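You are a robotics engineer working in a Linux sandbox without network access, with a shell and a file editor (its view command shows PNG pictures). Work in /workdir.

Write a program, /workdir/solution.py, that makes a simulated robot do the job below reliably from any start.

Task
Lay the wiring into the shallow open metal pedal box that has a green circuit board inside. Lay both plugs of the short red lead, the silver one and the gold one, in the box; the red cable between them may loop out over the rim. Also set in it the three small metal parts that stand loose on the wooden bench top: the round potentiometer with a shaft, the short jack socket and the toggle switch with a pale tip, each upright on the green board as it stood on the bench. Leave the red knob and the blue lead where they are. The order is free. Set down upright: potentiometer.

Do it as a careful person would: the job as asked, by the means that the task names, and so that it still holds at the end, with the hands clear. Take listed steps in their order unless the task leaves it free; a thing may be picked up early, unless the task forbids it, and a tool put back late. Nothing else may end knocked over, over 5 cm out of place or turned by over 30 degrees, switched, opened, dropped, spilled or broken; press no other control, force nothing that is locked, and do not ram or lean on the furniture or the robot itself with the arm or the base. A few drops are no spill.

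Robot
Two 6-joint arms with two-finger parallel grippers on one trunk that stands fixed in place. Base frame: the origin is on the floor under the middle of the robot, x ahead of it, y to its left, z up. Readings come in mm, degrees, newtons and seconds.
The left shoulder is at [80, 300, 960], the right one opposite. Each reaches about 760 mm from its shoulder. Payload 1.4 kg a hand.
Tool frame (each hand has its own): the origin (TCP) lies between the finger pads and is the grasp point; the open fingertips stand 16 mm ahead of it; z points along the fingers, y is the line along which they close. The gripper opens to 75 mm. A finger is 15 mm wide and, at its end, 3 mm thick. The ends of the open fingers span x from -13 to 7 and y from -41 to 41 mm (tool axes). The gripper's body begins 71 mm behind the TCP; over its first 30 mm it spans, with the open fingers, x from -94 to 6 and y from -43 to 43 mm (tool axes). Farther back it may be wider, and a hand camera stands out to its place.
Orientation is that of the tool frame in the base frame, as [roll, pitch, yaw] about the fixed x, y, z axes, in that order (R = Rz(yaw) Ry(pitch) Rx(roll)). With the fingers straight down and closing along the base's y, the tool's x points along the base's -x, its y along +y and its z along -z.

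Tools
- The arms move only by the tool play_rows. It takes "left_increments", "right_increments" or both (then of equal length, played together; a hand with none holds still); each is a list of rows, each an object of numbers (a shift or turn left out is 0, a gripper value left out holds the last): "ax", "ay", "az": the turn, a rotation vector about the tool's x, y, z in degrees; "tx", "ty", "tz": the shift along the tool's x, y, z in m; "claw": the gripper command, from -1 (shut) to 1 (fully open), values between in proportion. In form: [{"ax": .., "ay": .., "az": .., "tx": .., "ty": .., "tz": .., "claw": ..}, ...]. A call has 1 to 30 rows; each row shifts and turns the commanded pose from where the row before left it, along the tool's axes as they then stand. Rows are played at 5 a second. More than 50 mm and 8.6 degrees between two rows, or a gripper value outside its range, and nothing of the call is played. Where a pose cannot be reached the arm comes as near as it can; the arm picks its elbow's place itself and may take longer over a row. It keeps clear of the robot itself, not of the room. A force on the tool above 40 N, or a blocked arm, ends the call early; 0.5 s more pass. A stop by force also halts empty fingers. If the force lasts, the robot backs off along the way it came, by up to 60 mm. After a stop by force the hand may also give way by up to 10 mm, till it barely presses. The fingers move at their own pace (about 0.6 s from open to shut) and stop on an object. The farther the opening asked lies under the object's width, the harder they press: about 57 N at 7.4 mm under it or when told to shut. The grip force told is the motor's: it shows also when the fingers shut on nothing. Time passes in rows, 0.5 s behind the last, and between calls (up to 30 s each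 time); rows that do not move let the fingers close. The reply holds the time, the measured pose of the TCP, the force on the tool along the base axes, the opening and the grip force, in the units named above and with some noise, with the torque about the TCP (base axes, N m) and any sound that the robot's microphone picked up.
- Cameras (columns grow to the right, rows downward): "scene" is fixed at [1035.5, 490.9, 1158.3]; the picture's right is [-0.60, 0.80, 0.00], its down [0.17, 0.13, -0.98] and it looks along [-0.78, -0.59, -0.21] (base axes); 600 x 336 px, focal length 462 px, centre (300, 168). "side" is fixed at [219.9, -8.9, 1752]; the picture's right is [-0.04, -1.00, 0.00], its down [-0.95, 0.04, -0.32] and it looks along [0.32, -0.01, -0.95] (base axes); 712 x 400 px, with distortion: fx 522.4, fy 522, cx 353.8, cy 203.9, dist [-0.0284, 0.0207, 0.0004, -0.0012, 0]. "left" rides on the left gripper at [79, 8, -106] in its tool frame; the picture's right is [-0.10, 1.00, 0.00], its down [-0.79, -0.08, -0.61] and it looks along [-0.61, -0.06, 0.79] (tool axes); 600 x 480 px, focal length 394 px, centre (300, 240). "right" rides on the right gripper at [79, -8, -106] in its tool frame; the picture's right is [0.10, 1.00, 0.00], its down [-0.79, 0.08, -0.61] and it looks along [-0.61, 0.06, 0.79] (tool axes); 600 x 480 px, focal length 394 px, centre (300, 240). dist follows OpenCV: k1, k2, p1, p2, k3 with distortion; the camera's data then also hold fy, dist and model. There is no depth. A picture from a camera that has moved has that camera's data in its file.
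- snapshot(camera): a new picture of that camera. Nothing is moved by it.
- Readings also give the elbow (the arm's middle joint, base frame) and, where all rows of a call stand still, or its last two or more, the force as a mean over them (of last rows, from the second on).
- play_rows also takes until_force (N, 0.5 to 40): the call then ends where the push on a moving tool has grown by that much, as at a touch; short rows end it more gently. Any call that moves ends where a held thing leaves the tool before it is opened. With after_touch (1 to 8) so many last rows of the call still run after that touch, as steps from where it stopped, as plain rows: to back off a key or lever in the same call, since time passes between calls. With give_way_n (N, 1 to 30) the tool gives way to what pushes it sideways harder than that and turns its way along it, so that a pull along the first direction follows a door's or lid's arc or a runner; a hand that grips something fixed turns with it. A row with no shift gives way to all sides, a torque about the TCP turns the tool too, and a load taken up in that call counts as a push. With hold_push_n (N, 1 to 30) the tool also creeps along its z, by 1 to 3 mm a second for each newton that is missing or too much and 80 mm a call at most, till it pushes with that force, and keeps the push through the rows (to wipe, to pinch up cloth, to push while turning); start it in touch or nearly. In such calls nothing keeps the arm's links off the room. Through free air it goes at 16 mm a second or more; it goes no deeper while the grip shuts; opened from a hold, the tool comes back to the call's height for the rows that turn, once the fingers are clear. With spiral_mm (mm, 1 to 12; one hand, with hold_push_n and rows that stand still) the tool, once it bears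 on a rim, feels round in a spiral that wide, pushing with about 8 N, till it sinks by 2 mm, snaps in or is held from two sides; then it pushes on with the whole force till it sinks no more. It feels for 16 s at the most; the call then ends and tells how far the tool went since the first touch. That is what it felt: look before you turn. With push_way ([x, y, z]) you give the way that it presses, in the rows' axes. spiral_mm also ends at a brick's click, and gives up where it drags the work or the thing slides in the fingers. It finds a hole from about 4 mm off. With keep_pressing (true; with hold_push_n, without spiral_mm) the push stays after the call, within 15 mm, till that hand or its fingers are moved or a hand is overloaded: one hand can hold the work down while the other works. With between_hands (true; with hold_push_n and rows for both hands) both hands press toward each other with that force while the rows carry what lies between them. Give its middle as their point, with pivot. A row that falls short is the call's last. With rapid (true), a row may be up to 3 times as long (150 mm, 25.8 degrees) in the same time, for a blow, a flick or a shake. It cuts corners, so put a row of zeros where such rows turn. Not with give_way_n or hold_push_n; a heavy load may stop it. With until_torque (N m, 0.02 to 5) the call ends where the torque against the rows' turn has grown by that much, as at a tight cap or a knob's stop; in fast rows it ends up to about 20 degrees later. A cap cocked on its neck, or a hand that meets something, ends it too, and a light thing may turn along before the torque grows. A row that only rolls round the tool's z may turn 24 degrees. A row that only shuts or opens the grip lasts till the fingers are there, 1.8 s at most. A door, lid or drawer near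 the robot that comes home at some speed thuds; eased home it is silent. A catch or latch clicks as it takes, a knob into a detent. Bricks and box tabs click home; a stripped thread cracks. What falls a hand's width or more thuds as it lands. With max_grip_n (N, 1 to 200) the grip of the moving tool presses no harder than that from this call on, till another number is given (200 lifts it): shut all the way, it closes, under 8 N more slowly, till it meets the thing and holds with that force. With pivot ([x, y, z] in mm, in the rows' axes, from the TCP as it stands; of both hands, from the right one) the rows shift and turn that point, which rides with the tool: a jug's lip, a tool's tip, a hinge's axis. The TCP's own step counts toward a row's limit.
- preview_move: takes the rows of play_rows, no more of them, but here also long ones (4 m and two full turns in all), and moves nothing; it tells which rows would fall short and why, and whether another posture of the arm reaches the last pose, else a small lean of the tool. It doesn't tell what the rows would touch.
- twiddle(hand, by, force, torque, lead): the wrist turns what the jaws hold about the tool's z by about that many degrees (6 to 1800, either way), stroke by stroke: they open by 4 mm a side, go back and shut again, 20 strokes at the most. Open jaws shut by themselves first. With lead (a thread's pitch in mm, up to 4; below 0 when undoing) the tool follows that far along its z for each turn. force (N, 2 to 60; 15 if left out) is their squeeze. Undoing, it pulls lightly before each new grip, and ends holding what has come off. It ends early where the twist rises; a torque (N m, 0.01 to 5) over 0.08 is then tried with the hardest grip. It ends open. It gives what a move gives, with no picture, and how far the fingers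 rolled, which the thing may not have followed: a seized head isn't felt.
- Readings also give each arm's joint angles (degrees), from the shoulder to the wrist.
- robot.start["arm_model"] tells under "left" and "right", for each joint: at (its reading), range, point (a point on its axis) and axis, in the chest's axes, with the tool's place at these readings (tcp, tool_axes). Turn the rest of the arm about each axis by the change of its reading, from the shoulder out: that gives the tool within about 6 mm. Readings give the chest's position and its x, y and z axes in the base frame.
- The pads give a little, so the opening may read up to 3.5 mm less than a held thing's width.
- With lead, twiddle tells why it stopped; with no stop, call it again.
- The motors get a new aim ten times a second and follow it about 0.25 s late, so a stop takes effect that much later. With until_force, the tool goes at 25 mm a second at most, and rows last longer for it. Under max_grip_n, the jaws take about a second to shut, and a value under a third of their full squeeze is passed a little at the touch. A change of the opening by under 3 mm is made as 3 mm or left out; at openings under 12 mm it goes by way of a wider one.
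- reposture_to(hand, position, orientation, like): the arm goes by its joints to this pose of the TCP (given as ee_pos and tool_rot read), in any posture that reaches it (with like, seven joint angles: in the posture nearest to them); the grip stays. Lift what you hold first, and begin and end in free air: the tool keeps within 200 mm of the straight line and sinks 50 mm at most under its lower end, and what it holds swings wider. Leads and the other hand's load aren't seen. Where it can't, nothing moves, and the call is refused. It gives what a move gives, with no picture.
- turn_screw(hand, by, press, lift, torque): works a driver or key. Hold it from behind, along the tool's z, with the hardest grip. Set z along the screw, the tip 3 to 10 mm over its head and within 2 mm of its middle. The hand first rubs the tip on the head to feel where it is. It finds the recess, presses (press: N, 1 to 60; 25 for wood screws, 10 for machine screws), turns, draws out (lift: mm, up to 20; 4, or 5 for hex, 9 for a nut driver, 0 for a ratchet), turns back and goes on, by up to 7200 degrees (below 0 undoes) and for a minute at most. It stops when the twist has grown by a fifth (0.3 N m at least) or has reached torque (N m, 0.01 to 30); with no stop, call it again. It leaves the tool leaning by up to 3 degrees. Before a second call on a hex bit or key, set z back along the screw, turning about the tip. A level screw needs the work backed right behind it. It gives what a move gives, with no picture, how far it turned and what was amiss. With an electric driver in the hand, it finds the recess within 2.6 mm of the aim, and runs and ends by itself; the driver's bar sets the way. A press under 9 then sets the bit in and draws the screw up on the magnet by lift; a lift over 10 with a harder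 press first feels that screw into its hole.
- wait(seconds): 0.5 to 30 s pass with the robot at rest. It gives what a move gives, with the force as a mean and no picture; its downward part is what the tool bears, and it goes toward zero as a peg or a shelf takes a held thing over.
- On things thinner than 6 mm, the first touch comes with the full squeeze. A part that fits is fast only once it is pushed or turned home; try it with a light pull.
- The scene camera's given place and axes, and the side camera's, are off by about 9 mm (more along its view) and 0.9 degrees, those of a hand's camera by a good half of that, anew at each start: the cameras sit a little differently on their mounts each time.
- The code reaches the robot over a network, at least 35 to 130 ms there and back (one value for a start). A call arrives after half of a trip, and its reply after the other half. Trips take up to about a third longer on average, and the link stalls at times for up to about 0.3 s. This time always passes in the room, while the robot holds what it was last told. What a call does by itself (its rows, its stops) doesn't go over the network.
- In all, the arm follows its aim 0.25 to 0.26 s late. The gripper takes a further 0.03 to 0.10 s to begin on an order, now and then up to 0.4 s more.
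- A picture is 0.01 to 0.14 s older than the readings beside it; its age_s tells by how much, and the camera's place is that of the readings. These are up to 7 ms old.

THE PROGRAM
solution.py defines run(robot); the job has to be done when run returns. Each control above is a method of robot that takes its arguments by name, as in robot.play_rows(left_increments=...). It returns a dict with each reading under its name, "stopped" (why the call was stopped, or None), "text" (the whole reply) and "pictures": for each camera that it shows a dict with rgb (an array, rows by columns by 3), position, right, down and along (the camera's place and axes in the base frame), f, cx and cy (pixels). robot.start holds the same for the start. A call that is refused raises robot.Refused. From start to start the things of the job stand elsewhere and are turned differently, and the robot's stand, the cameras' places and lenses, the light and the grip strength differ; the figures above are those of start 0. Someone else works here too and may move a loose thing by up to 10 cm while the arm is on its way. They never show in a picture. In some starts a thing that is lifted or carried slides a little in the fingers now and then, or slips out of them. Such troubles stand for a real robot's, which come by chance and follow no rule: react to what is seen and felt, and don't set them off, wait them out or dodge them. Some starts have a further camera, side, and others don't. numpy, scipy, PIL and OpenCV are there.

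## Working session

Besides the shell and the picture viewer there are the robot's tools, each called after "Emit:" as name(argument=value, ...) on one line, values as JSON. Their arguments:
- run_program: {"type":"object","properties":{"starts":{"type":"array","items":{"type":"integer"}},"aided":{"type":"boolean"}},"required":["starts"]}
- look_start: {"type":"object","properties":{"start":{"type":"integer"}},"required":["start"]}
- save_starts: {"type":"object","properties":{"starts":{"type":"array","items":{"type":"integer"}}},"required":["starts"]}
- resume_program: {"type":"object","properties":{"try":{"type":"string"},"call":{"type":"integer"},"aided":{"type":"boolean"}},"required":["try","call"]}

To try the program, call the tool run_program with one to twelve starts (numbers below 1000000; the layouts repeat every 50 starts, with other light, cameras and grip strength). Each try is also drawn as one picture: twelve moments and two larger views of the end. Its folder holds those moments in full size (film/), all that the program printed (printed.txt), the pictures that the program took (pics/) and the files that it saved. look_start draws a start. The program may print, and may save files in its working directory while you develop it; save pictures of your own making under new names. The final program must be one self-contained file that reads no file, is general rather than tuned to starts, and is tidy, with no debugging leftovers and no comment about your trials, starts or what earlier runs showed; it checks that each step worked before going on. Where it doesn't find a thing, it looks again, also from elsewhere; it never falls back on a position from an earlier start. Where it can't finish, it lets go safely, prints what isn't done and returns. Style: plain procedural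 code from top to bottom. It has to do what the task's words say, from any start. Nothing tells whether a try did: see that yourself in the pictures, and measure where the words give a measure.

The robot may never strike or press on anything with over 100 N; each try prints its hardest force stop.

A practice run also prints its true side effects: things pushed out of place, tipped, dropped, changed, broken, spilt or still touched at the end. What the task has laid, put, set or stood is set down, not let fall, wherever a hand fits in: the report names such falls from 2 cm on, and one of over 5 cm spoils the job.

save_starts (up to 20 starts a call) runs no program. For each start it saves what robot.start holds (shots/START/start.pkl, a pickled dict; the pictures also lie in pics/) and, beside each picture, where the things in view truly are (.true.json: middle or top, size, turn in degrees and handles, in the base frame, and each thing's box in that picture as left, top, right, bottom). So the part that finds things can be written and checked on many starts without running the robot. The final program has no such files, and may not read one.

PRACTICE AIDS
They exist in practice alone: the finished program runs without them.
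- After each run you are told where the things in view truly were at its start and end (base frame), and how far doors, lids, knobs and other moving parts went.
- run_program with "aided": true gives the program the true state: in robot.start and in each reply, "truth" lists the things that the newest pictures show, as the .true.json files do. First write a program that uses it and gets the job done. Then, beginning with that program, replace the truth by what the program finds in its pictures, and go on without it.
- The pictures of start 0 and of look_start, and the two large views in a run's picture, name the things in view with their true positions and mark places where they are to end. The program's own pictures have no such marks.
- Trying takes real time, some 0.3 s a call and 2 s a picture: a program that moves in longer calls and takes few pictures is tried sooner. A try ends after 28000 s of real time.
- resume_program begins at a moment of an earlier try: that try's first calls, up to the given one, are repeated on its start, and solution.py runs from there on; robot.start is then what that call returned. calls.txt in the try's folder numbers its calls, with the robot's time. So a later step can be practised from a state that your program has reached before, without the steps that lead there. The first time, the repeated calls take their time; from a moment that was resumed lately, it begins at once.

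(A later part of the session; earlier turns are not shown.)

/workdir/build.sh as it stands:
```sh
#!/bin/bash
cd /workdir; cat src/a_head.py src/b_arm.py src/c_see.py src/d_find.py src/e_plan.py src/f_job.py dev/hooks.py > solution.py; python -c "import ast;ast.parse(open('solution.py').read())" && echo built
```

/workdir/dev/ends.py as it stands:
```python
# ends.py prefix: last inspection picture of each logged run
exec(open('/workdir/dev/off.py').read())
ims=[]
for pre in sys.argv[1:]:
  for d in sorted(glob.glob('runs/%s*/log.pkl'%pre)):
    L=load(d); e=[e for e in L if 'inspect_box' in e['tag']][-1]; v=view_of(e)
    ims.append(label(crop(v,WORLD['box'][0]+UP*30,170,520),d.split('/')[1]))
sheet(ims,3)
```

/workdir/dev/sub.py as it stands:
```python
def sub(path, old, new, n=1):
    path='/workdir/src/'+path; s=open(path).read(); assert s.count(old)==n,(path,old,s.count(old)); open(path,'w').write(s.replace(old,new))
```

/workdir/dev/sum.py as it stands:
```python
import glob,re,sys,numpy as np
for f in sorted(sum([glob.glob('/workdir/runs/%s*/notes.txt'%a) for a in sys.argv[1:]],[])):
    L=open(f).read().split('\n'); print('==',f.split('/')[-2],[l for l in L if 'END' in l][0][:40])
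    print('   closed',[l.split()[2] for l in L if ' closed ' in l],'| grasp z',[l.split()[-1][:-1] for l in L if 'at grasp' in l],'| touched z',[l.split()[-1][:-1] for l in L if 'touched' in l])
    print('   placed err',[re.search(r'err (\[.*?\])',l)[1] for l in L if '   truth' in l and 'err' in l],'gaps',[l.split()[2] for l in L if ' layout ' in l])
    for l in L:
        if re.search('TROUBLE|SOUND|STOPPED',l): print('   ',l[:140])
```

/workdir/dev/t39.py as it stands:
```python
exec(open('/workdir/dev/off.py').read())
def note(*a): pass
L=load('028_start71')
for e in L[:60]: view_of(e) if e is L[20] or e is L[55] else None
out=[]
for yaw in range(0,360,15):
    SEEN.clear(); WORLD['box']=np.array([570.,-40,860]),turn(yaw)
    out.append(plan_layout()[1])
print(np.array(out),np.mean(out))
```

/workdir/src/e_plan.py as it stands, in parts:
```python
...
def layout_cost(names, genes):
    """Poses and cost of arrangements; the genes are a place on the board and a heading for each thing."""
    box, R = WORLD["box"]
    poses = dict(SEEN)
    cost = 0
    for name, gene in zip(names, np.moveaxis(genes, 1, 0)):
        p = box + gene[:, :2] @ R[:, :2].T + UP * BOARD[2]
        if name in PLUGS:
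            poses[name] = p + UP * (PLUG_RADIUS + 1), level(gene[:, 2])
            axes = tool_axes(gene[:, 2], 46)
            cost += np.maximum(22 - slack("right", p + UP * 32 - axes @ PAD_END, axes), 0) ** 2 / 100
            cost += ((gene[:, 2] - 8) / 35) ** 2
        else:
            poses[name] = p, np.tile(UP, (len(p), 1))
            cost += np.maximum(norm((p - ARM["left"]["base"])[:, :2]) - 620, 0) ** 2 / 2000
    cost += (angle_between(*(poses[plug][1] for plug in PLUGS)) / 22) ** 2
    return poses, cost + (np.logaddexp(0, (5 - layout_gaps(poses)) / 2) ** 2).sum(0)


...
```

```bash
cd /workdir && cp -r src src_036 && time python dev/t39.py && python - <<'P'
exec(open('dev/sub.py').read())
sub('e_plan.py',"            cost += ((gene[:, 2] - 8) / 35) ** 2\n","            cost += ((gene[:, 2] - 4) / 35) ** 2 + (np.maximum(gene[:, 2] - 20, 0) / 6) ** 2\n")
P
./build.sh && time python dev/t39.py; python dev/t50.py | tail -60
```

```text
[5.2 4.6 3.6 3.8 3.9 2.7 4.4 5.8 5.7 5.5 5.9 6.3 6.2 6.3 5.7 6.7 6.7 6.8 7.2 7.  5.2 5.8 5.6 4.7] 5.476983263793218
built
[4.6 4.6 4.7 3.7 2.6 2.7 4.6 5.8 5.8 5.7 6.  5.9 6.3 5.2 5.6 6.8 7.  6.7 7.5 6.8 5.2 5.5 5.4 5.3] 5.417306727762852
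 -22 033_start72    gap  3.3 yaw  94 box-s0 [ 10. 102.]  carry [  1. 103.]  boxmoved  0.0 slide [-1. -2.]  gold-silver [   4. -149.]
 -20 033_start77    gap  4.0 yaw  48 box-s0 [ 59. 132.]  carry [ 58. 127.]  boxmoved  0.0 slide [ 0. -1.]  gold-silver [ -13. -135.]
  -8 028_start70    gap  1.4 yaw  55 box-s0 [ 64. 131.]  carry [ 35. 110.]  boxmoved  0.0 slide [-1.  2.]  gold-silver [   2. -123.]
  -7 028_start71    gap  3.9 yaw  70 box-s0 [120. 154.]  carry [114. 140.]  boxmoved  0.0 slide [ 1. -1.]  gold-silver [  7. -99.]
  -4 035_start170   gap  0.6 yaw  55 box-s0 [ 64. 131.]  carry [ 29. 110.]  boxmoved  0.0 slide [-1. -1.]  gold-silver [ 25. -99.]
  -3 027_start115   gap  1.2 yaw 149 box-s0 [ 80. 137.]  carry [106. 145.]  boxmoved  0.0 slide [ 0. -1.]  gold-silver [  3. -96.]
   1 022_start56    gap  3.9 yaw  76 box-s0 [-11. 171.]  carry [-14. 158.]  boxmoved  0.0 slide [ 0. -1.]  gold-silver [  45. -131.]
   3 028_start129   gap  3.4 yaw 154 box-s0 [ 75. 125.]  carry [100. 137.]  boxmoved  0.0 slide [ 0. -1.]  gold-silver [  9. -87.]
   3 034_start81    gap  2.3 yaw 178 box-s0 [ 12. 219.]  carry [ 24. 218.]  boxmoved  0.0 slide [ 0. -6.]  gold-silver [  49. -120.]
   3 036_start205   gap  0.9 yaw  88 box-s0 [115. 132.]  carry [114. 122.]  boxmoved  0.0 slide [-1.  2.]  gold-silver [  2. -88.]
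   4 033_start55    gap  1.8 yaw  88 box-s0 [115. 132.]  carry [114. 121.]  boxmoved  0.0 slide [-1.  1.]  gold-silver [  3. -80.]
   4 034_start105   gap  2.1 yaw  88 box-s0 [115. 132.]  carry [112. 122.]  boxmoved  0.0 slide [0. 2.]    gold-silver [  2. -84.]
   6 024_start62    gap  5.2 yaw   7 box-s0 [ 46. 128.]  carry [ 38. 117.]  boxmoved  0.0 slide [ 0. -2.]  gold-silver [  29. -101.]
   6 028_start67    gap  4.6 yaw 100 box-s0 [ 65. 153.]  carry [ 61. 143.]  boxmoved  0.0 slide [ 0. -1.]  gold-silver [  20. -112.]
   7 026_start66    gap  2.7 yaw 171 box-s0 [115. 112.]  carry [130. 105.]  boxmoved  0.0 slide [-3. 10.]  gold-silver [-28. -93.]
   9 024_start61    gap  5.1 yaw  94 box-s0 [140. 155.]  carry [145. 141.]  boxmoved  0.0 slide [-2. -2.]  gold-silver [  1. -78.]
   9 032_start71    gap  0.8 yaw  70 box-s0 [120. 154.]  carry [107. 154.]  boxmoved  0.0 slide [-2.  7.]  gold-silver [-13. -91.]
  10 026_start111   gap  6.7 yaw  94 box-s0 [140. 155.]  carry [143. 141.]  boxmoved  0.0 slide [-2.  0.]  gold-silver [  3. -74.]
  11 022_start51    gap  5.4 yaw 171 box-s0 [ 27. 170.]  carry [ 41. 164.]  boxmoved  0.0 slide [ 0. -1.]  gold-silver [  39. -105.]
  11 023_start54    gap  1.0 yaw 176 box-s0 [ 62. 114.]  carry [ 78. 110.]  boxmoved  0.0 slide [ 0. -1.]  gold-silver [ 13. -77.]
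  11 035_start121   gap  1.5 yaw  70 box-s0 [120. 154.]  carry [115. 156.]  boxmoved  0.0 slide [-6.  1.]  gold-silver [ -1. -87.]
  12 024_start125   gap  3.4 yaw   0 box-s0 [ 87. 115.]  carry [102. 108.]  boxmoved  0.0 slide [0. 1.]    gold-silver [  3. -69.]
  12 027_start109   gap  2.1 yaw   0 box-s0 [ 87. 115.]  carry [102. 111.]  boxmoved  0.0 slide [0. 0.]    gold-silver [  8. -72.]
  12 027_start116   gap  3.8 yaw 171 box-s0 [115. 112.]  carry [131. 107.]  boxmoved  4.5 slide [-1.  4.]  gold-silver [ -2. -63.]
  12 028_start166   gap  5.5 yaw 171 box-s0 [115. 112.]  carry [131. 103.]  boxmoved  1.0 slide [-3. 16.]  gold-silver [-38. -81.]
  13 022_start54    gap  3.1 yaw 176 box-s0 [ 62. 114.]  carry [ 78. 110.]  boxmoved  0.0 slide [ 0. -1.]  gold-silver [ 11. -73.]
  14 026_start175   gap  3.3 yaw   0 box-s0 [ 87. 115.]  carry [101. 109.]  boxmoved  0.0 slide [0. 1.]    gold-silver [  7. -69.]
  14 027_start225   gap  4.6 yaw   0 box-s0 [ 87. 115.]  carry [107. 114.]  boxmoved  0.0 slide [-1.  1.]  gold-silver [ 13. -70.]
  14 034_start82    gap  1.8 yaw  65 box-s0 [-14. 181.]  carry [-21. 179.]  boxmoved  0.0 slide [ 0. -2.]  gold-silver [  62. -111.]
  15 022_start75    gap  4.6 yaw   0 box-s0 [ 87. 115.]  carry [101. 110.]  boxmoved  0.0 slide [0. 0.]    gold-silver [ 19. -78.]
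  15 024_start104   gap  4.6 yaw 177 box-s0 [ 62. 114.]  carry [ 75. 110.]  boxmoved  0.0 slide [1. 0.]    gold-silver [ 18. -76.]
  15 027_start110   gap  3.1 yaw  57 box-s0 [ 93. 179.]  carry [108. 176.]  boxmoved  0.0 slide [-5.  1.]  gold-silver [ 19. -89.]
  15 028_start68    gap  3.7 yaw 108 box-s0 [ 83. 162.]  carry [ 87. 148.]  boxmoved  0.0 slide [-2. -4.]  gold-silver [ 30. -85.]
  16 022_start30    gap  4.7 yaw   2 box-s0 [ 35. 134.]  carry [ 51. 130.]  boxmoved  0.0 slide [ 0. -1.]  gold-silver [ 35. -93.]
  16 023_start30    gap  3.7 yaw   2 box-s0 [ 35. 134.]  carry [ 51. 133.]  boxmoved  0.0 slide [ 0. -1.]  gold-silver [ 37. -96.]
  16 036_start180   gap  4.0 yaw   2 box-s0 [ 35. 134.]  carry [ 50. 132.]  boxmoved  0.0 slide [0. 0.]    gold-silver [ 31. -95.]
  17 021_start80    gap  5.8 yaw   2 box-s0 [ 35. 134.]  carry [ 51. 130.]  boxmoved  0.0 slide [ 1. -2.]  gold-silver [ 34. -90.]
  17 023_start59    gap  4.9 yaw   0 box-s0 [ 87. 115.]  carry [103. 108.]  boxmoved  0.0 slide [ 0. -1.]  gold-silver [ 11. -63.]
  17 023_start60    gap  4.2 yaw  57 box-s0 [ 93. 179.]  carry [103. 175.]  boxmoved  0.0 slide [-3. -2.]  gold-silver [ 16. -75.]
  17 033_start76    gap  2.0 yaw 178 box-s0 [-10. 181.]  carry [  4. 176.]  boxmoved  0.0 slide [ 1. -3.]  gold-silver [ 54. -95.]
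  19 022_start53    gap  5.8 yaw  23 box-s0 [ 39. 155.]  carry [ 34. 148.]  boxmoved  0.0 slide [ 0. -1.]  gold-silver [ 44. -87.]
  19 035_start130   gap  5.0 yaw   2 box-s0 [ 35. 134.]  carry [ 47. 130.]  boxmoved  0.0 slide [ 0. -1.]  gold-silver [ 37. -90.]
  20 024_start63    gap  3.6 yaw  11 box-s0 [ 33. 134.]  carry [ 48. 131.]  boxmoved  0.0 slide [0. 1.]    gold-silver [ 39. -87.]
  24 023_start75    gap  4.1 yaw   0 box-s0 [ 87. 115.]  carry [105. 107.]  boxmoved  0.0 slide [-1.  0.]  gold-silver [ 16. -63.]
  24 027_start79    gap -0.0 yaw 154 box-s0 [ 75. 125.]  carry [ 83. 129.]  boxmoved  0.0 slide [-5.  2.]  gold-silver [ 31. -84.]
  25 026_start65    gap  3.4 yaw 149 box-s0 [ 80. 137.]  carry [ 84. 139.]  boxmoved  0.0 slide [-9. -1.]  gold-silver [ 26. -85.]
  26 036_start155   gap  2.6 yaw  88 box-s0 [115. 132.]  carry [108. 135.]  boxmoved  1.4 slide [-5.  0.]  gold-silver [ 22. -85.]
  27 021_start30    gap  4.2 yaw   2 box-s0 [ 35. 134.]  carry [ 54. 126.]  boxmoved  0.0 slide [-1.  0.]  gold-silver [ 41. -78.]
  28 026_start64    gap  4.3 yaw 149 box-s0 [ -6. 188.]  carry [ -1. 186.]  boxmoved  0.0 slide [ 0. -1.]  gold-silver [ 67. -82.]
  28 032_start129   gap  0.9 yaw 154 box-s0 [ 75. 125.]  carry [ 80. 133.]  boxmoved  0.0 slide [-3. -1.]  gold-silver [ 37. -81.]
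  29 024_start58    gap  4.8 yaw 129 box-s0 [ 71. 156.]  carry [ 76. 144.]  boxmoved  0.0 slide [-3. -5.]  gold-silver [ 44. -68.]
  29 026_start108   gap  4.9 yaw 129 box-s0 [ 71. 156.]  carry [ 76. 142.]  boxmoved  0.0 slide [-2. -1.]  gold-silver [ 40. -74.]
  29 034_start165   gap  3.2 yaw 149 box-s0 [ 80. 137.]  carry [ 77. 136.]  boxmoved  0.0 slide [-3.  2.]  gold-silver [ 33. -82.]
  29 034_start179   gap  2.4 yaw 154 box-s0 [ 75. 125.]  carry [ 82. 131.]  boxmoved  0.0 slide [-4. -1.]  gold-silver [ 36. -79.]
  29 035_start155   gap  3.6 yaw  88 box-s0 [115. 132.]  carry [100. 128.]  boxmoved  0.0 slide [-17.  -6.] gold-silver [ 24. -79.]
  31 033_start73    gap  4.1 yaw   6 box-s0 [ 16. 175.]  carry [ 31. 194.]  boxmoved  0.0 slide [-1.  0.]  gold-silver [ 58. -86.]
  32 023_start58    gap  6.2 yaw 129 box-s0 [ 71. 156.]  carry [ 79. 141.]  boxmoved  0.0 slide [-4. -5.]  gold-silver [ 39. -73.]
  35 034_start120   gap  0.7 yaw  55 box-s0 [ 64. 131.]  carry [ 55. 126.]  boxmoved  0.0 slide [-3.  3.]  gold-silver [ 42. -76.]
  42 032_start70    gap  0.8 yaw  55 box-s0 [ 64. 131.]  carry [ 70. 143.]  boxmoved  0.0 slide [-1.  0.]  gold-silver [ 47. -66.]
  56 036_start171   gap  3.9 yaw  70 box-s0 [120. 154.]  carry [0. 2.]      boxmoved 13.2 slide [ 2. -2.]  gold-silver [ 21. -65.]
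real	0m20.205s
user	0m20.161s
sys	0m0.176s

real	0m20.263s
user	0m20.287s
sys	0m0.132s
```

Emit:
run_program(starts=[171,221,220,255,215,216], aided=true)

```text
start 171: the program ran to its end; ended at 375 s after 235 calls; force stops 0; side effects: none; picture: runs/037_start171/film.png
truly, at the start (base frame, mm): red lead silver plug middle [463.0, -185.0, 867.0], turned -90.0 degrees; open pedal chassis middle [583.0, -31.0, 880.0], turned 70.0 degrees; red lead gold plug middle [463.0, -245.0, 867.0], turned 90.0 degrees; potentiometer middle [433.0, -16.0, 875.0], turned -173.0 degrees; spare jack middle [620.0, 188.0, 868.0], turned -60.0 degrees; spare toggle middle [467.0, 174.0, 880.0], turned 117.0 degrees; blue lead silver plug middle [463.0, -325.0, 867.0], turned -90.0 degrees; spare knob middle [470.0, 230.0, 867.0], turned 90.0 degrees; blue lead gold plug middle [463.0, -385.0, 867.0], turned 90.0 degrees; blue lead middle [575.0, -349.0, 864.0]; red lead middle [575.0, -209.0, 864.0]; rechargeable battery middle [500.0, -505.0, 889.0], turned -90.0 degrees; rechargeable battery middle [500.0, -535.0, 889.0], turned -90.0 degrees; battery holder middle [500.0, -550.0, 871.0], turned -90.0 degrees; rechargeable battery middle [500.0, -565.0, 889.0], turned -90.0 degrees; guitar lead silver plug middle [681.0, -157.0, 867.0], turned 151.0 degrees
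truly, at the end (base frame, mm): red lead silver plug middle [572.0, -22.0, 897.0], turned -148.0 degrees; open pedal chassis middle [583.0, -31.0, 880.0], turned 70.0 degrees; red lead gold plug middle [571.0, -50.0, 896.0], turned -114.0 degrees; potentiometer middle [596.0, 5.0, 903.0], turned -155.0 degrees; spare jack middle [559.0, -9.0, 896.0], turned -80.0 degrees; spare toggle middle [569.0, 16.0, 908.0], turned 97.0 degrees; blue lead gold plug middle [463.0, -385.0, 867.0], turned 90.0 degrees; blue lead silver plug middle [463.0, -325.0, 867.0], turned -90.0 degrees; spare knob middle [470.0, 230.0, 867.0], turned 90.0 degrees; rechargeable battery middle [500.0, -505.0, 889.0], turned -90.0 degrees; rechargeable battery middle [500.0, -535.0, 889.0], turned -90.0 degrees; battery holder middle [500.0, -550.0, 871.0], turned -90.0 degrees; rechargeable battery middle [500.0, -565.0, 889.0], turned -90.0 degrees; blue lead middle [575.0, -349.0, 864.0]; rechargeable battery middle [500.0, -595.0, 889.0], turned -90.0 degrees; guitar pickup middle [490.0, -720.0, 869.0], turned -100.0 degrees
truly, parts that move: tuner power switch turns from -12 (shut) to 12 (open) degrees: -12 at the start, -12 to -12 on the way, -12 at the end; guitar tone knob turns from 0 (shut) to 300 (open) degrees: 300 at the start, 300 to 300 on the way, 300 at the end; guitar volume knob turns from 0 (shut) to 300 (open) degrees: 300 at the start, 300 to 300 on the way, 300 at the end
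The jack is in the box.
The potentiometer is in the box.
The toggle is in the box.
The silver plug is in the box.
The gold plug is in the box.

start 221: the program ran to its end; ended at 381 s after 240 calls; force stops 0; side effects: none; picture: runs/037_start221/film.png
truly, at the start (base frame, mm): red lead silver plug middle [463.0, -185.0, 867.0], turned -90.0 degrees; open pedal chassis middle [583.0, -31.0, 880.0], turned 70.0 degrees; red lead gold plug middle [463.0, -245.0, 867.0], turned 90.0 degrees; potentiometer middle [433.0, -16.0, 875.0], turned -173.0 degrees; spare jack middle [620.0, 188.0, 868.0], turned -60.0 degrees; spare toggle middle [467.0, 174.0, 880.0], turned 117.0 degrees; blue lead silver plug middle [463.0, -325.0, 867.0], turned -90.0 degrees; spare knob middle [470.0, 230.0, 867.0], turned 90.0 degrees; blue lead gold plug middle [463.0, -385.0, 867.0], turned 90.0 degrees; blue lead middle [575.0, -349.0, 864.0]; red lead middle [575.0, -209.0, 864.0]; rechargeable battery middle [500.0, -505.0, 889.0], turned -90.0 degrees; rechargeable battery middle [500.0, -535.0, 889.0], turned -90.0 degrees; battery holder middle [500.0, -550.0, 871.0], turned -90.0 degrees; rechargeable battery middle [500.0, -565.0, 889.0], turned -90.0 degrees; guitar lead silver plug middle [681.0, -157.0, 867.0], turned 151.0 degrees
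truly, at the end (base frame, mm): red lead silver plug middle [588.0, -22.0, 896.0], turned 77.0 degrees; open pedal chassis middle [583.0, -31.0, 880.0], turned 70.0 degrees; red lead gold plug middle [577.0, -45.0, 897.0], turned 49.0 degrees; potentiometer middle [594.0, 3.0, 903.0], turned -162.0 degrees; spare jack middle [568.0, 18.0, 896.0], turned -85.0 degrees; spare toggle middle [558.0, -3.0, 908.0], turned 93.0 degrees; blue lead gold plug middle [463.0, -385.0, 867.0], turned 90.0 degrees; blue lead silver plug middle [463.0, -325.0, 867.0], turned -90.0 degrees; spare knob middle [470.0, 230.0, 867.0], turned 90.0 degrees; rechargeable battery middle [500.0, -505.0, 889.0], turned -90.0 degrees; rechargeable battery middle [500.0, -535.0, 889.0], turned -90.0 degrees; battery holder middle [500.0, -550.0, 871.0], turned -90.0 degrees; rechargeable battery middle [500.0, -565.0, 889.0], turned -90.0 degrees; blue lead middle [575.0, -349.0, 864.0]; rechargeable battery middle [500.0, -595.0, 889.0], turned -90.0 degrees; guitar pickup middle [490.0, -720.0, 869.0], turned -100.0 degrees
truly, parts that move: tuner power switch turns from -12 (shut) to 12 (open) degrees: -12 at the start, -12 to -12 on the way, -12 at the end; guitar volume knob turns from 0 (shut) to 300 (open) degrees: 300 at the start, 300 to 300 on the way, 300 at the end; guitar tone knob turns from 0 (shut) to 300 (open) degrees: 300 at the start, 300 to 300 on the way, 300 at the end
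The jack is in the box.
The potentiometer is in the box.
The toggle is in the box.
The silver plug is in the box.
The gold plug is in the box.

start 220: the program ran to its end; ended at 316 s after 202 calls; force stops 0; side effects: none; picture: runs/037_start220/film.png
truly, at the start (base frame, mm): red lead silver plug middle [513.0, -135.0, 867.0], turned -90.0 degrees; open pedal chassis middle [577.0, -4.0, 880.0], turned 55.0 degrees; red lead gold plug middle [513.0, -195.0, 867.0], turned 90.0 degrees; potentiometer middle [551.0, 128.0, 875.0], turned -162.0 degrees; spare jack middle [675.0, 302.0, 868.0], turned -149.0 degrees; spare toggle middle [659.0, 148.0, 880.0], turned -39.0 degrees; spare knob middle [520.0, 280.0, 867.0], turned 90.0 degrees; blue lead silver plug middle [513.0, -275.0, 867.0], turned -90.0 degrees; blue lead gold plug middle [513.0, -335.0, 867.0], turned 90.0 degrees; rechargeable battery middle [550.0, -455.0, 889.0], turned -90.0 degrees; blue lead middle [625.0, -299.0, 864.0]; battery holder middle [550.0, -500.0, 871.0], turned -90.0 degrees; red lead middle [625.0, -159.0, 864.0]; battery tester middle [730.0, -450.0, 901.0], turned -90.0 degrees; guitar lead silver plug middle [731.0, -107.0, 867.0], turned 151.0 degrees; battery tester contact arm middle [754.0, -450.0, 947.0], turned to -0.0 degrees (shut 0.0, open 110.0)
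truly, at the end (base frame, mm): red lead silver plug middle [567.0, -4.0, 895.0], turned -86.0 degrees; open pedal chassis middle [577.0, -4.0, 880.0], turned 55.0 degrees; red lead gold plug middle [570.0, -22.0, 897.0], turned -86.0 degrees; potentiometer middle [563.0, 22.0, 903.0], turned -153.0 degrees; spare jack middle [574.0, 45.0, 896.0], turned -147.0 degrees; spare toggle middle [590.0, 27.0, 908.0], turned -48.0 degrees; blue lead gold plug middle [513.0, -335.0, 867.0], turned 90.0 degrees; spare knob middle [520.0, 280.0, 867.0], turned 90.0 degrees; blue lead silver plug middle [513.0, -275.0, 867.0], turned -90.0 degrees; rechargeable battery middle [550.0, -455.0, 889.0], turned -90.0 degrees; rechargeable battery middle [550.0, -485.0, 889.0], turned -90.0 degrees; rechargeable battery middle [550.0, -515.0, 889.0], turned -90.0 degrees; battery holder middle [550.0, -500.0, 871.0], turned -90.0 degrees; rechargeable battery middle [550.0, -545.0, 889.0], turned -90.0 degrees; blue lead middle [625.0, -299.0, 864.0]; guitar pickup middle [540.0, -670.0, 869.0], turned -100.0 degrees
truly, parts that move: battery tester contact arm turns from 0 (shut) to 110 (open) degrees: -0 at the start, -0 to -0 on the way, -0 at the end; tuner power switch turns from -12 (shut) to 12 (open) degrees: -12 at the start, -12 to -12 on the way, -12 at the end; guitar volume knob turns from 0 (shut) to 300 (open) degrees: 300 at the start, 300 to 300 on the way, 300 at the end; guitar sixth string slides from 0 (shut) to 3 (open) mm: -0 at the start, -0 to -0 on the way, -0 at the end; guitar fifth string slides from 0 (shut) to 3 (open) mm: -0 at the start, -0 to -0 on the way, -0 at the end; guitar fourth string slides from 0 (shut) to 3 (open) mm: -0 at the start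, -0 to -0 on the way, -0 at the end; guitar tone knob turns from 0 (shut) to 300 (open) degrees: 300 at the start, 300 to 300 on the way, 300 at the end
The jack is in the box.
The potentiometer is in the box.
The toggle is in the box.
The silver plug is in the box.
The gold plug is in the box.

start 255: the program ran to its end; ended at 523 s after 299 calls; force stops 0; side effects: none; picture: runs/037_start255/film.png
truly, at the start (base frame, mm): red lead silver plug middle [513.0, -185.0, 867.0], turned -90.0 degrees; open pedal chassis middle [628.0, -53.0, 880.0], turned 88.0 degrees; red lead gold plug middle [513.0, -245.0, 867.0], turned 90.0 degrees; potentiometer middle [538.0, 127.0, 875.0], turned -26.0 degrees; spare jack middle [631.0, 74.0, 868.0], turned 29.0 degrees; spare toggle middle [483.0, 114.0, 880.0], turned 146.0 degrees; blue lead silver plug middle [513.0, -325.0, 867.0], turned -90.0 degrees; spare knob middle [520.0, 230.0, 867.0], turned 90.0 degrees; blue lead gold plug middle [513.0, -385.0, 867.0], turned 90.0 degrees; blue lead middle [625.0, -349.0, 864.0]; red lead middle [625.0, -209.0, 864.0]; rechargeable battery middle [550.0, -505.0, 889.0], turned -90.0 degrees; rechargeable battery middle [550.0, -535.0, 889.0], turned -90.0 degrees; battery holder middle [550.0, -550.0, 871.0], turned -90.0 degrees; rechargeable battery middle [550.0, -565.0, 889.0], turned -90.0 degrees; rechargeable battery middle [550.0, -595.0, 889.0], turned -90.0 degrees
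truly, at the end (base frame, mm): red lead silver plug middle [619.0, -60.0, 896.0], turned 105.0 degrees; open pedal chassis middle [629.0, -51.0, 880.0], turned 89.0 degrees; red lead gold plug middle [624.0, -97.0, 895.0], turned 88.0 degrees; potentiometer middle [627.0, -13.0, 903.0], turned -34.0 degrees; spare jack middle [601.0, -41.0, 896.0], turned 23.0 degrees; spare toggle middle [599.0, -12.0, 910.0], turned 140.0 degrees; blue lead gold plug middle [513.0, -385.0, 867.0], turned 90.0 degrees; blue lead silver plug middle [513.0, -325.0, 867.0], turned -90.0 degrees; spare knob middle [520.0, 230.0, 867.0], turned 90.0 degrees; rechargeable battery middle [550.0, -505.0, 889.0], turned -90.0 degrees; rechargeable battery middle [550.0, -535.0, 889.0], turned -90.0 degrees; battery holder middle [550.0, -550.0, 871.0], turned -90.0 degrees; rechargeable battery middle [550.0, -565.0, 889.0], turned -90.0 degrees; rechargeable battery middle [550.0, -595.0, 889.0], turned -90.0 degrees; blue lead middle [625.0, -349.0, 864.0]; guitar pickup middle [540.0, -720.0, 869.0], turned -100.0 degrees
truly, parts that move: tuner power switch turns from -12 (shut) to 12 (open) degrees: -12 at the start, -12 to -12 on the way, -12 at the end; battery tester contact arm turns from 0 (shut) to 110 (open) degrees: -0 at the start, -0 to -0 on the way, -0 at the end; guitar tone knob turns from 0 (shut) to 300 (open) degrees: 300 at the start, 300 to 300 on the way, 300 at the end
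The jack is in the box.
The potentiometer is in the box.
The toggle is in the box.
The silver plug is in the box.
The gold plug is in the box.

start 215: the program ran to its end; ended at 305 s after 193 calls; force stops 0; side effects: none; picture: runs/037_start215/film.png
truly, at the start (base frame, mm): red lead silver plug middle [463.0, -185.0, 867.0], turned -90.0 degrees; open pedal chassis middle [543.0, -48.0, 880.0], turned -31.0 degrees; red lead gold plug middle [463.0, -245.0, 867.0], turned 90.0 degrees; potentiometer middle [494.0, 140.0, 875.0], turned -172.0 degrees; spare jack middle [429.0, 130.0, 868.0], turned -163.0 degrees; spare toggle middle [505.0, 85.0, 880.0], turned 161.0 degrees; blue lead silver plug middle [463.0, -325.0, 867.0], turned -90.0 degrees; spare knob middle [470.0, 230.0, 867.0], turned 90.0 degrees; blue lead gold plug middle [463.0, -385.0, 867.0], turned 90.0 degrees; blue lead middle [575.0, -349.0, 864.0]; red lead middle [575.0, -209.0, 864.0]; rechargeable battery middle [500.0, -505.0, 889.0], turned -90.0 degrees; rechargeable battery middle [500.0, -535.0, 889.0], turned -90.0 degrees; battery holder middle [500.0, -550.0, 871.0], turned -90.0 degrees; rechargeable battery middle [500.0, -565.0, 889.0], turned -90.0 degrees; guitar lead silver plug middle [681.0, -157.0, 867.0], turned 151.0 degrees
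truly, at the end (base frame, mm): red lead silver plug middle [547.0, -43.0, 896.0], turned -174.0 degrees; open pedal chassis middle [543.0, -48.0, 880.0], turned -31.0 degrees; red lead gold plug middle [550.0, -71.0, 896.0], turned -41.0 degrees; potentiometer middle [510.0, -32.0, 903.0], turned 166.0 degrees; spare jack middle [546.0, -21.0, 896.0], turned -157.0 degrees; spare toggle middle [522.0, -6.0, 908.0], turned 157.0 degrees; blue lead gold plug middle [463.0, -385.0, 867.0], turned 90.0 degrees; blue lead silver plug middle [463.0, -325.0, 867.0], turned -90.0 degrees; spare knob middle [470.0, 230.0, 867.0], turned 90.0 degrees; rechargeable battery middle [500.0, -505.0, 889.0], turned -90.0 degrees; rechargeable battery middle [500.0, -535.0, 889.0], turned -90.0 degrees; battery holder middle [500.0, -550.0, 871.0], turned -90.0 degrees; rechargeable battery middle [500.0, -565.0, 889.0], turned -90.0 degrees; blue lead middle [575.0, -349.0, 864.0]; rechargeable battery middle [500.0, -595.0, 889.0], turned -90.0 degrees; battery tester middle [680.0, -500.0, 901.0], turned -90.0 degrees
truly, parts that move: tuner power switch turns from -12 (shut) to 12 (open) degrees: -12 at the start, -12 to -12 on the way, -12 at the end; guitar tone knob turns from 0 (shut) to 300 (open) degrees: 300 at the start, 300 to 300 on the way, 300 at the end; battery tester contact arm turns from 0 (shut) to 110 (open) degrees: -0 at the start, -0 to -0 on the way, -0 at the end
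The jack is in the box.
The potentiometer is in the box.
The toggle is in the box.
The silver plug is in the box.
The gold plug is in the box.

start 216: the program ran to its end; ended at 351 s after 223 calls; force stops 0; side effects: none; picture: runs/037_start216/film.png
truly, at the start (base frame, mm): red lead silver plug middle [463.0, -185.0, 867.0], turned -90.0 degrees; open pedal chassis middle [578.0, -73.0, 880.0], turned 171.0 degrees; red lead gold plug middle [463.0, -245.0, 867.0], turned 90.0 degrees; potentiometer middle [574.0, 109.0, 875.0], turned 151.0 degrees; spare jack middle [510.0, 257.0, 868.0], turned 150.0 degrees; spare toggle middle [487.0, 128.0, 880.0], turned -39.0 degrees; blue lead silver plug middle [463.0, -325.0, 867.0], turned -90.0 degrees; spare knob middle [470.0, 230.0, 867.0], turned 90.0 degrees; blue lead gold plug middle [463.0, -385.0, 867.0], turned 90.0 degrees; blue lead middle [575.0, -349.0, 864.0]; red lead middle [575.0, -209.0, 864.0]; rechargeable battery middle [500.0, -505.0, 889.0], turned -90.0 degrees; rechargeable battery middle [500.0, -535.0, 889.0], turned -90.0 degrees; battery holder middle [500.0, -550.0, 871.0], turned -90.0 degrees; rechargeable battery middle [500.0, -565.0, 889.0], turned -90.0 degrees; guitar lead silver plug middle [681.0, -157.0, 867.0], turned 151.0 degrees
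truly, at the end (base frame, mm): red lead silver plug middle [591.0, -77.0, 896.0], turned 102.0 degrees; open pedal chassis middle [578.0, -74.0, 880.0], turned 171.0 degrees; red lead gold plug middle [592.0, -101.0, 895.0], turned 86.0 degrees; potentiometer middle [564.0, -60.0, 903.0], turned 130.0 degrees; spare jack middle [592.0, -49.0, 896.0], turned 139.0 degrees; spare toggle middle [537.0, -76.0, 908.0], turned -57.0 degrees; blue lead gold plug middle [463.0, -385.0, 867.0], turned 90.0 degrees; blue lead silver plug middle [463.0, -325.0, 867.0], turned -90.0 degrees; spare knob middle [470.0, 230.0, 867.0], turned 90.0 degrees; rechargeable battery middle [500.0, -505.0, 889.0], turned -90.0 degrees; rechargeable battery middle [500.0, -535.0, 889.0], turned -90.0 degrees; battery holder middle [500.0, -550.0, 871.0], turned -90.0 degrees; rechargeable battery middle [500.0, -565.0, 889.0], turned -90.0 degrees; blue lead middle [575.0, -349.0, 864.0]; rechargeable battery middle [500.0, -595.0, 889.0], turned -90.0 degrees; battery tester middle [680.0, -500.0, 901.0], turned -90.0 degrees
truly, parts that move: tuner power switch turns from -12 (shut) to 12 (open) degrees: -12 at the start, -12 to -12 on the way, -12 at the end; battery tester contact arm turns from 0 (shut) to 110 (open) degrees: -0 at the start, -0 to -0 on the way, -0 at the end
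The jack is in the box.
The potentiometer is in the box.
The toggle is in the box.
The silver plug is in the box.
The gold plug is in the box.
```

```bash
cd /workdir && python dev/sum.py 037 && python dev/ends.py 037 && grep -n "=====\|TROUBLE\|layout\|release\|touched\|inspect" runs/037_start255/notes.txt | cut -c1-200
```

```text
== 037_start171 [61] END 375.2 235 cpu 23.45 ['jack', 'p
   closed ['8.0', '4.5', '6.5', '14.0', '5.0'] | grasp z ['0.7', '0.8', '', '0.3', '-0.4'] | touched z ['0.5', '1.3', '-0.8', '0.2', '-0.7']
   placed err ['[ 2.3 -1.5 -0.5]', '[ 1.7 -0.8 -0.5]', '[ 3.2 -1.8 -0.5]', '[-1.  -1.4  0. ]', '[-0.8 -0.1  0. ]'] gaps ['3.1', '2.3', '2.4', '2.9', '1.9']
== 037_start215 [48] END 305.3 193 cpu 22.38 ['jack', 'p
   closed ['8.0', '4.4', '6.7', '13.7', '4.6'] | grasp z ['-1.1', '0.1', '1.1', '-0.4', ''] | touched z ['0.5', '', '-0.5', '3.1', '0.6']
   placed err ['[ 0.1  1.8 -0.5]', '[ 1.   1.6 -0.5]', '[ 2.9 -0.5 -1.5]', '[-4.3 -1.9 -3. ]', '[-0.1  2.1  0. ]'] gaps ['5.2', '5.5', '5.4', '3.2', '-1.7']
== 037_start216 [55] END 351.0 223 cpu 23.61 ['jack', 'p
   closed ['7.9', '4.6', '6.7', '14.0', '4.7'] | grasp z ['-0.6', '0.4', '-0.9', '0.9', '2.6'] | touched z ['0.7', '', '1.1', '1.3', '-0.4']
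   placed err ['[ 0.9 -0.4 -0.5]', '[ 4.2 -2.  -1.5]', '[ 2.6 -2.4 -0.5]', '[ 1.6 -0.9  0. ]', '[-0.8  0.9  0. ]'] gaps ['6.2', '6.0', '3.0', '3.3', '2.7']
== 037_start220 [46] END 315.9 202 cpu 21.25 ['jack', 'p
   closed ['7.8', '4.9', '6.4', '13.9', '13.6'] | grasp z ['', '0.6', '-1.2', '1.1', '0.9'] | touched z ['0.3', '-1.2', '-0.9', '0.9', '1.2']
   placed err ['[ 2.7  1.8 -1.5]', '[ 1.2  0.6 -0.5]', '[ 5.1  1.  -0.5]', '[2.8 1.1 0. ]', '[ 3.6  4.9 -1. ]'] gaps ['3.1', '2.6', '2.2', '2.3', '1.9']
== 037_start221 [60] END 381.4 240 cpu 23.92 ['jack', 'p
   closed ['7.8', '4.8', '6.7', '14.1', '4.8'] | grasp z ['0.6', '', '', '-0.2', '0.5'] | touched z ['-0.1', '-0.2', '-0.7', '3.2', '']
   placed err ['[ 1.8 -0.5 -1.5]', '[-0.8 -1.2 -0.5]', '[ 6.1 -1.8 -1.5]', '[-3.1 -1.3 -3. ]', '[1.  2.5 1. ]'] gaps ['2.8', '2.1', '2.2', '-0.5', '-3.4']
== 037_start255 [80] END 522.7 299 cpu 37.64 ['jack', 'p
   closed ['7.9', '4.6', '6.6', '13.6', '4.8'] | grasp z ['0.1', '0.6', '-0.9', '0.5', '0.9'] | touched z ['-0.5', '0.1', '0.9', '1.3', '1.1']
   placed err ['[ 2.6 -1.5 -1.5]', '[ 3.8 -3.2 -3.5]', '[ 4.5 -2.  -4.5]', '[4.4 2.8 0. ]', '[-1.9  2.1  0. ]'] gaps ['1.9', '2.7', '3.1', '3.0', '-15.0']
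3:[9] ===== jack 65.4 35
11:[14] layout 1.9 [601.2 -38.8 887.5] 0
19:[17] release jack tilt 48 az -32 miss 2
20:[17] touched [-1.8  1.2 -0.5]
25:[19] inspect jack 0 [-2.   0.3 -0.4] 0.45 | err [ 0.6 -0.2 -0.9] tilt 0 yaw 22.0
26:[19] ===== potentiometer 121.5 71
28:[20] layout 2.7 [630.9 -11.4 887.5] 0
36:[23] release potentiometer tilt 52 az -29 miss 1
37:[23] touched [-0.2  0.3  0.1]
42:[25] inspect jack 0 [-0.6  0.8  0.1] 0.54 | err [-0.   0.5 -0.8] tilt 0 yaw 22.0
43:[25] inspect potentiometer 0 [-4.5  2.7 -0.3] 0.57 | err [-0.7 -0.6 -0.8] tilt 0 yaw -36.0
44:[25] ===== toggle 163.9 97
46:[26] layout 3.1 [599.7  -9.6 887.5] 0
54:[29] release toggle tilt 46 az -30 miss 1
55:[29] touched [-1.   0.   0.9]
60:[31] inspect jack 0 [-0.2  0.5  0.7] 0.48 | err [-0.3  1.  -0.1] tilt 0 yaw 22.0
61:[31] inspect potentiometer 0 [ 1.4 -0.2 -0.2] 0.43 | err [ 0.7 -0.8 -1. ] tilt 0 yaw -36.0
62:[31] inspect toggle 0 [-0.   0.6  1. ] 0.47 | err [ 2.4 -0.5 -1.5] tilt 11 yaw 139.0
63:[31] ===== silver plug 215.1 127
71:[35] layout 3.0 [632.3 -45.3 896. ] 23
79:[38] release silver plug tilt 48 az 24 miss 4
80:[38] touched [-4.3 -2.3  1.3]
85:[40] inspect jack 0 [ 1.8 -0.  -0.4] 0.68 | err [ 1.3  1.5 -0.5] tilt 0 yaw 23.0
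86:[40] inspect potentiometer 0 [0.9 2.  0.3] 0.48 | err [ 2.9  2.3 -0.7] tilt 0 yaw -34.0
87:[40] inspect toggle 0 [ 2.2  1.3 -0.9] 0.34 | err [ 4.8  3.4 -2.3] tilt 13 yaw 140.0
88:[40] inspect silver plug 0 [-20.5 -11.   -1.5] 0.57 | err [ 3.1  1.8 -1.6] tilt 90 yaw -74.0
90:[41] inspect toggle 25 [ 3.   0.4 -1.1] 0.3 | err [ 5.7  2.5 -2.5] tilt 13 yaw 140.0
92:[42] inspect toggle -25 [ 3.2 -1.3 -0.6] 0.33 | err [ 5.8  0.7 -2.1] tilt 13 yaw 140.0
94:[43] inspect toggle 0 [ 3.8 -0.5 -1. ] 0.27 | err [ 6.5  1.6 -2.5] tilt 13 yaw 140.0
95:[43] ===== toggle 292.7 174
103:[47] inspect jack 0 [-3.1  0.9 -0.1] 0.49 | err [-1.7  2.4 -0.6] tilt 0 yaw 23.0
104:[47] inspect potentiometer 0 [-3.5 -0.9 -0.5] 0.52 | err [-0.6  1.4 -1.1] tilt 0 yaw -34.0
105:[47] inspect toggle 0 [-3.6 -1.2  0.4] 0.48 | err [ 1.3 -0.3 -1.8] tilt 13 yaw 140.0
106:[47] ===== gold plug 319.3 187
109:[48] layout -15.0 [634.8 -91.5 896. ] -5
119:[52] release gold plug tilt 42 az -4 miss 3
120:[52] touched [-1.2 -0.6  1.1]
125:[54] inspect jack 0 [-0.2 -0.6 -0. ] 0.61 | err [-1.9  1.7 -0.7] tilt 0 yaw 23.0
126:[54] inspect potentiometer 0 [-0.3  0.3  0.7] 0.5 | err [-0.9  1.7 -0.4] tilt 0 yaw -34.0
127:[54] inspect toggle 0 [-0.9  2.2  0.2] 0.3 | err [ 0.5  1.9 -1.6] tilt 13 yaw 140.0
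128:[54] inspect gold plug 0 [ 0.2 -1.7 -2.5] 0.7 | err [ 0.2  1.4 -1.5] tilt 90 yaw 88.0
130:[55] inspect toggle 25 [ 1.   2.5 -0.8] 0.33 | err [ 2.4  2.2 -2.6] tilt 13 yaw 140.0
132:[56] inspect toggle -25 [ 0.9  1.9 -0.1] 0.34 | err [ 2.3  1.6 -1.9] tilt 13 yaw 140.0
134:[57] inspect toggle 0 [10.4  4.6 -0.7] 0.29 | err [11.7  4.4 -2.5] tilt 13 yaw 140.0
135:[57] ===== toggle 381.5 225
148:[64] inspect jack 0 [ 0.8 -0.3  0.4] 0.46 | err [-1.1  1.5 -0.3] tilt 0 yaw 23.0
149:[64] inspect potentiometer 0 [ 1.2 -1.  -0.3] 0.47 | err [ 0.2  0.6 -0.7] tilt 0 yaw -34.0
150:[64] inspect gold plug 0 [ 3.7 -4.3 -0.3] 0.5 | err [ 4.  -2.9 -1.9] tilt 90 yaw 88.0
151:[64] inspect toggle 0 [ 2.6 -1.  -0.3] 0.42 | err [ 3.4 -1.4 -2.3] tilt 13 yaw 140.0
152:[64] ===== silver plug 421.2 247
157:[66] inspect jack 0 [ 0.4 -0.1 -0.1] 0.66 | err [-0.7  1.4 -0.5] tilt 0 yaw 23.0
158:[66] inspect potentiometer 0 [0.1 0.4 0.4] 0.44 | err [ 0.3  1.1 -0.3] tilt 0 yaw -34.0
159:[66] inspect gold plug 0 [-4.4  3.1  1.8] 0.71 | err [-0.4  0.3 -0. ] tilt 90 yaw 88.0
160:[66] inspect toggle 0 [-0.3  3.8 -0. ] 0.35 | err [ 3.1  2.4 -2.3] tilt 13 yaw 140.0
161:[66] inspect silver plug 0 [ 1.9  0.4 -0.2] 0.6 | err [ 0.7  1.3 -1.6] tilt 90 yaw 105.0
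163:[67] inspect toggle 25 [0.1 2.2 0. ] 0.32 | err [ 3.6  0.8 -2.3] tilt 13 yaw 140.0
165:[68] inspect toggle -25 [1.1 3.2 0.3] 0.36 | err [ 4.5  1.8 -2. ] tilt 13 yaw 140.0
167:[69] inspect toggle 0 [-0.7  2.8 -0. ] 0.32 | err [ 2.7  1.4 -2.3] tilt 13 yaw 140.0
168:[69] ===== toggle 451.5 263
172:[71] inspect jack 0 [-1.   0.9 -0.1] 0.49 | err [-1.7  2.2 -0.6] tilt 0 yaw 23.0
173:[71] inspect potentiometer 0 [-0.3 -0.2 -0.9] 0.49 | err [ 0.   0.8 -1.2] tilt 0 yaw -34.0
174:[71] inspect gold plug 0 [ 2.6 -2.  -2.1] 0.48 | err [ 2.2 -1.6 -2.1] tilt 90 yaw 88.0
175:[71] inspect silver plug 0 [-1.  -0.2 -0.1] 0.29 | err [-0.3  1.2 -1.6] tilt 90 yaw 105.0
176:[71] inspect toggle 0 [-1.2  0.6  1.1] 0.5 | err [ 0.1  0.7 -1. ] tilt 13 yaw 140.0
178:[72] inspect silver plug 25 [-7.5  1.5  0. ] 0.49 | err [-6.7  2.3 -1.3] tilt 90 yaw 105.0
179:[72] ===== silver plug 471.8 273
184:[74] inspect jack 0 [ 0.3 -1.8  0.2] 0.66 | err [-1.3  0.5 -0.4] tilt 0 yaw 23.0
185:[74] inspect potentiometer 0 [-0.9  1.4  0.4] 0.49 | err [-0.8  2.3 -0.8] tilt 0 yaw -34.0
186:[74] inspect gold plug 0 [-0.2  3.6  2. ] 0.72 | err [1.9 1.1 0. ] tilt 90 yaw 88.0
187:[74] inspect toggle 0 [ 0.2  0.5 -1. ] 0.34 | err [ 0.3  1.2 -2. ] tilt 13 yaw 140.0
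188:[74] inspect silver plug 0 [ 2.6  1.3 -1.2] 0.62 | err [ 2.2  2.2 -2.5] tilt 90 yaw 105.0
190:[75] inspect toggle 25 [-0.6 -2.5  0.2] 0.32 | err [-0.5 -1.8 -0.8] tilt 13 yaw 140.0
192:[76] inspect toggle -25 [ 3.1 -0.1 -1.2] 0.35 | err [ 3.2  0.6 -2.2] tilt 13 yaw 140.0
194:[77] inspect toggle 0 [ 0.4 -0.9 -1.1] 0.33 | err [ 0.5 -0.2 -2.1] tilt 13 yaw 140.0
195:[77] ===== toggle 501.4 289
201:[80] inspect jack 0 [ 1.8  0.1 -0.2] 0.54 | err [ 0.5  0.5 -0.6] tilt 0 yaw 23.0
202:[80] inspect potentiometer 0 [ 2.7 -2.7 -0.3] 0.48 | err [ 1.8 -0.4 -1.2] tilt 0 yaw -34.0
203:[80] inspect gold plug 0 [-0.3 -2.1 -0.3] 0.47 | err [ 1.6 -0.2 -0.2] tilt 90 yaw 88.0
204:[80] inspect silver plug 0 [-0.7 -2.9  1.3] 0.47 | err [ 1.3  0.  -1.2] tilt 90 yaw 105.0
205:[80] inspect toggle 0 [ 2.3 -0.7  0. ] 0.42 | err [ 4.6 -2.4 -2.1] tilt 13 yaw 140.0
```

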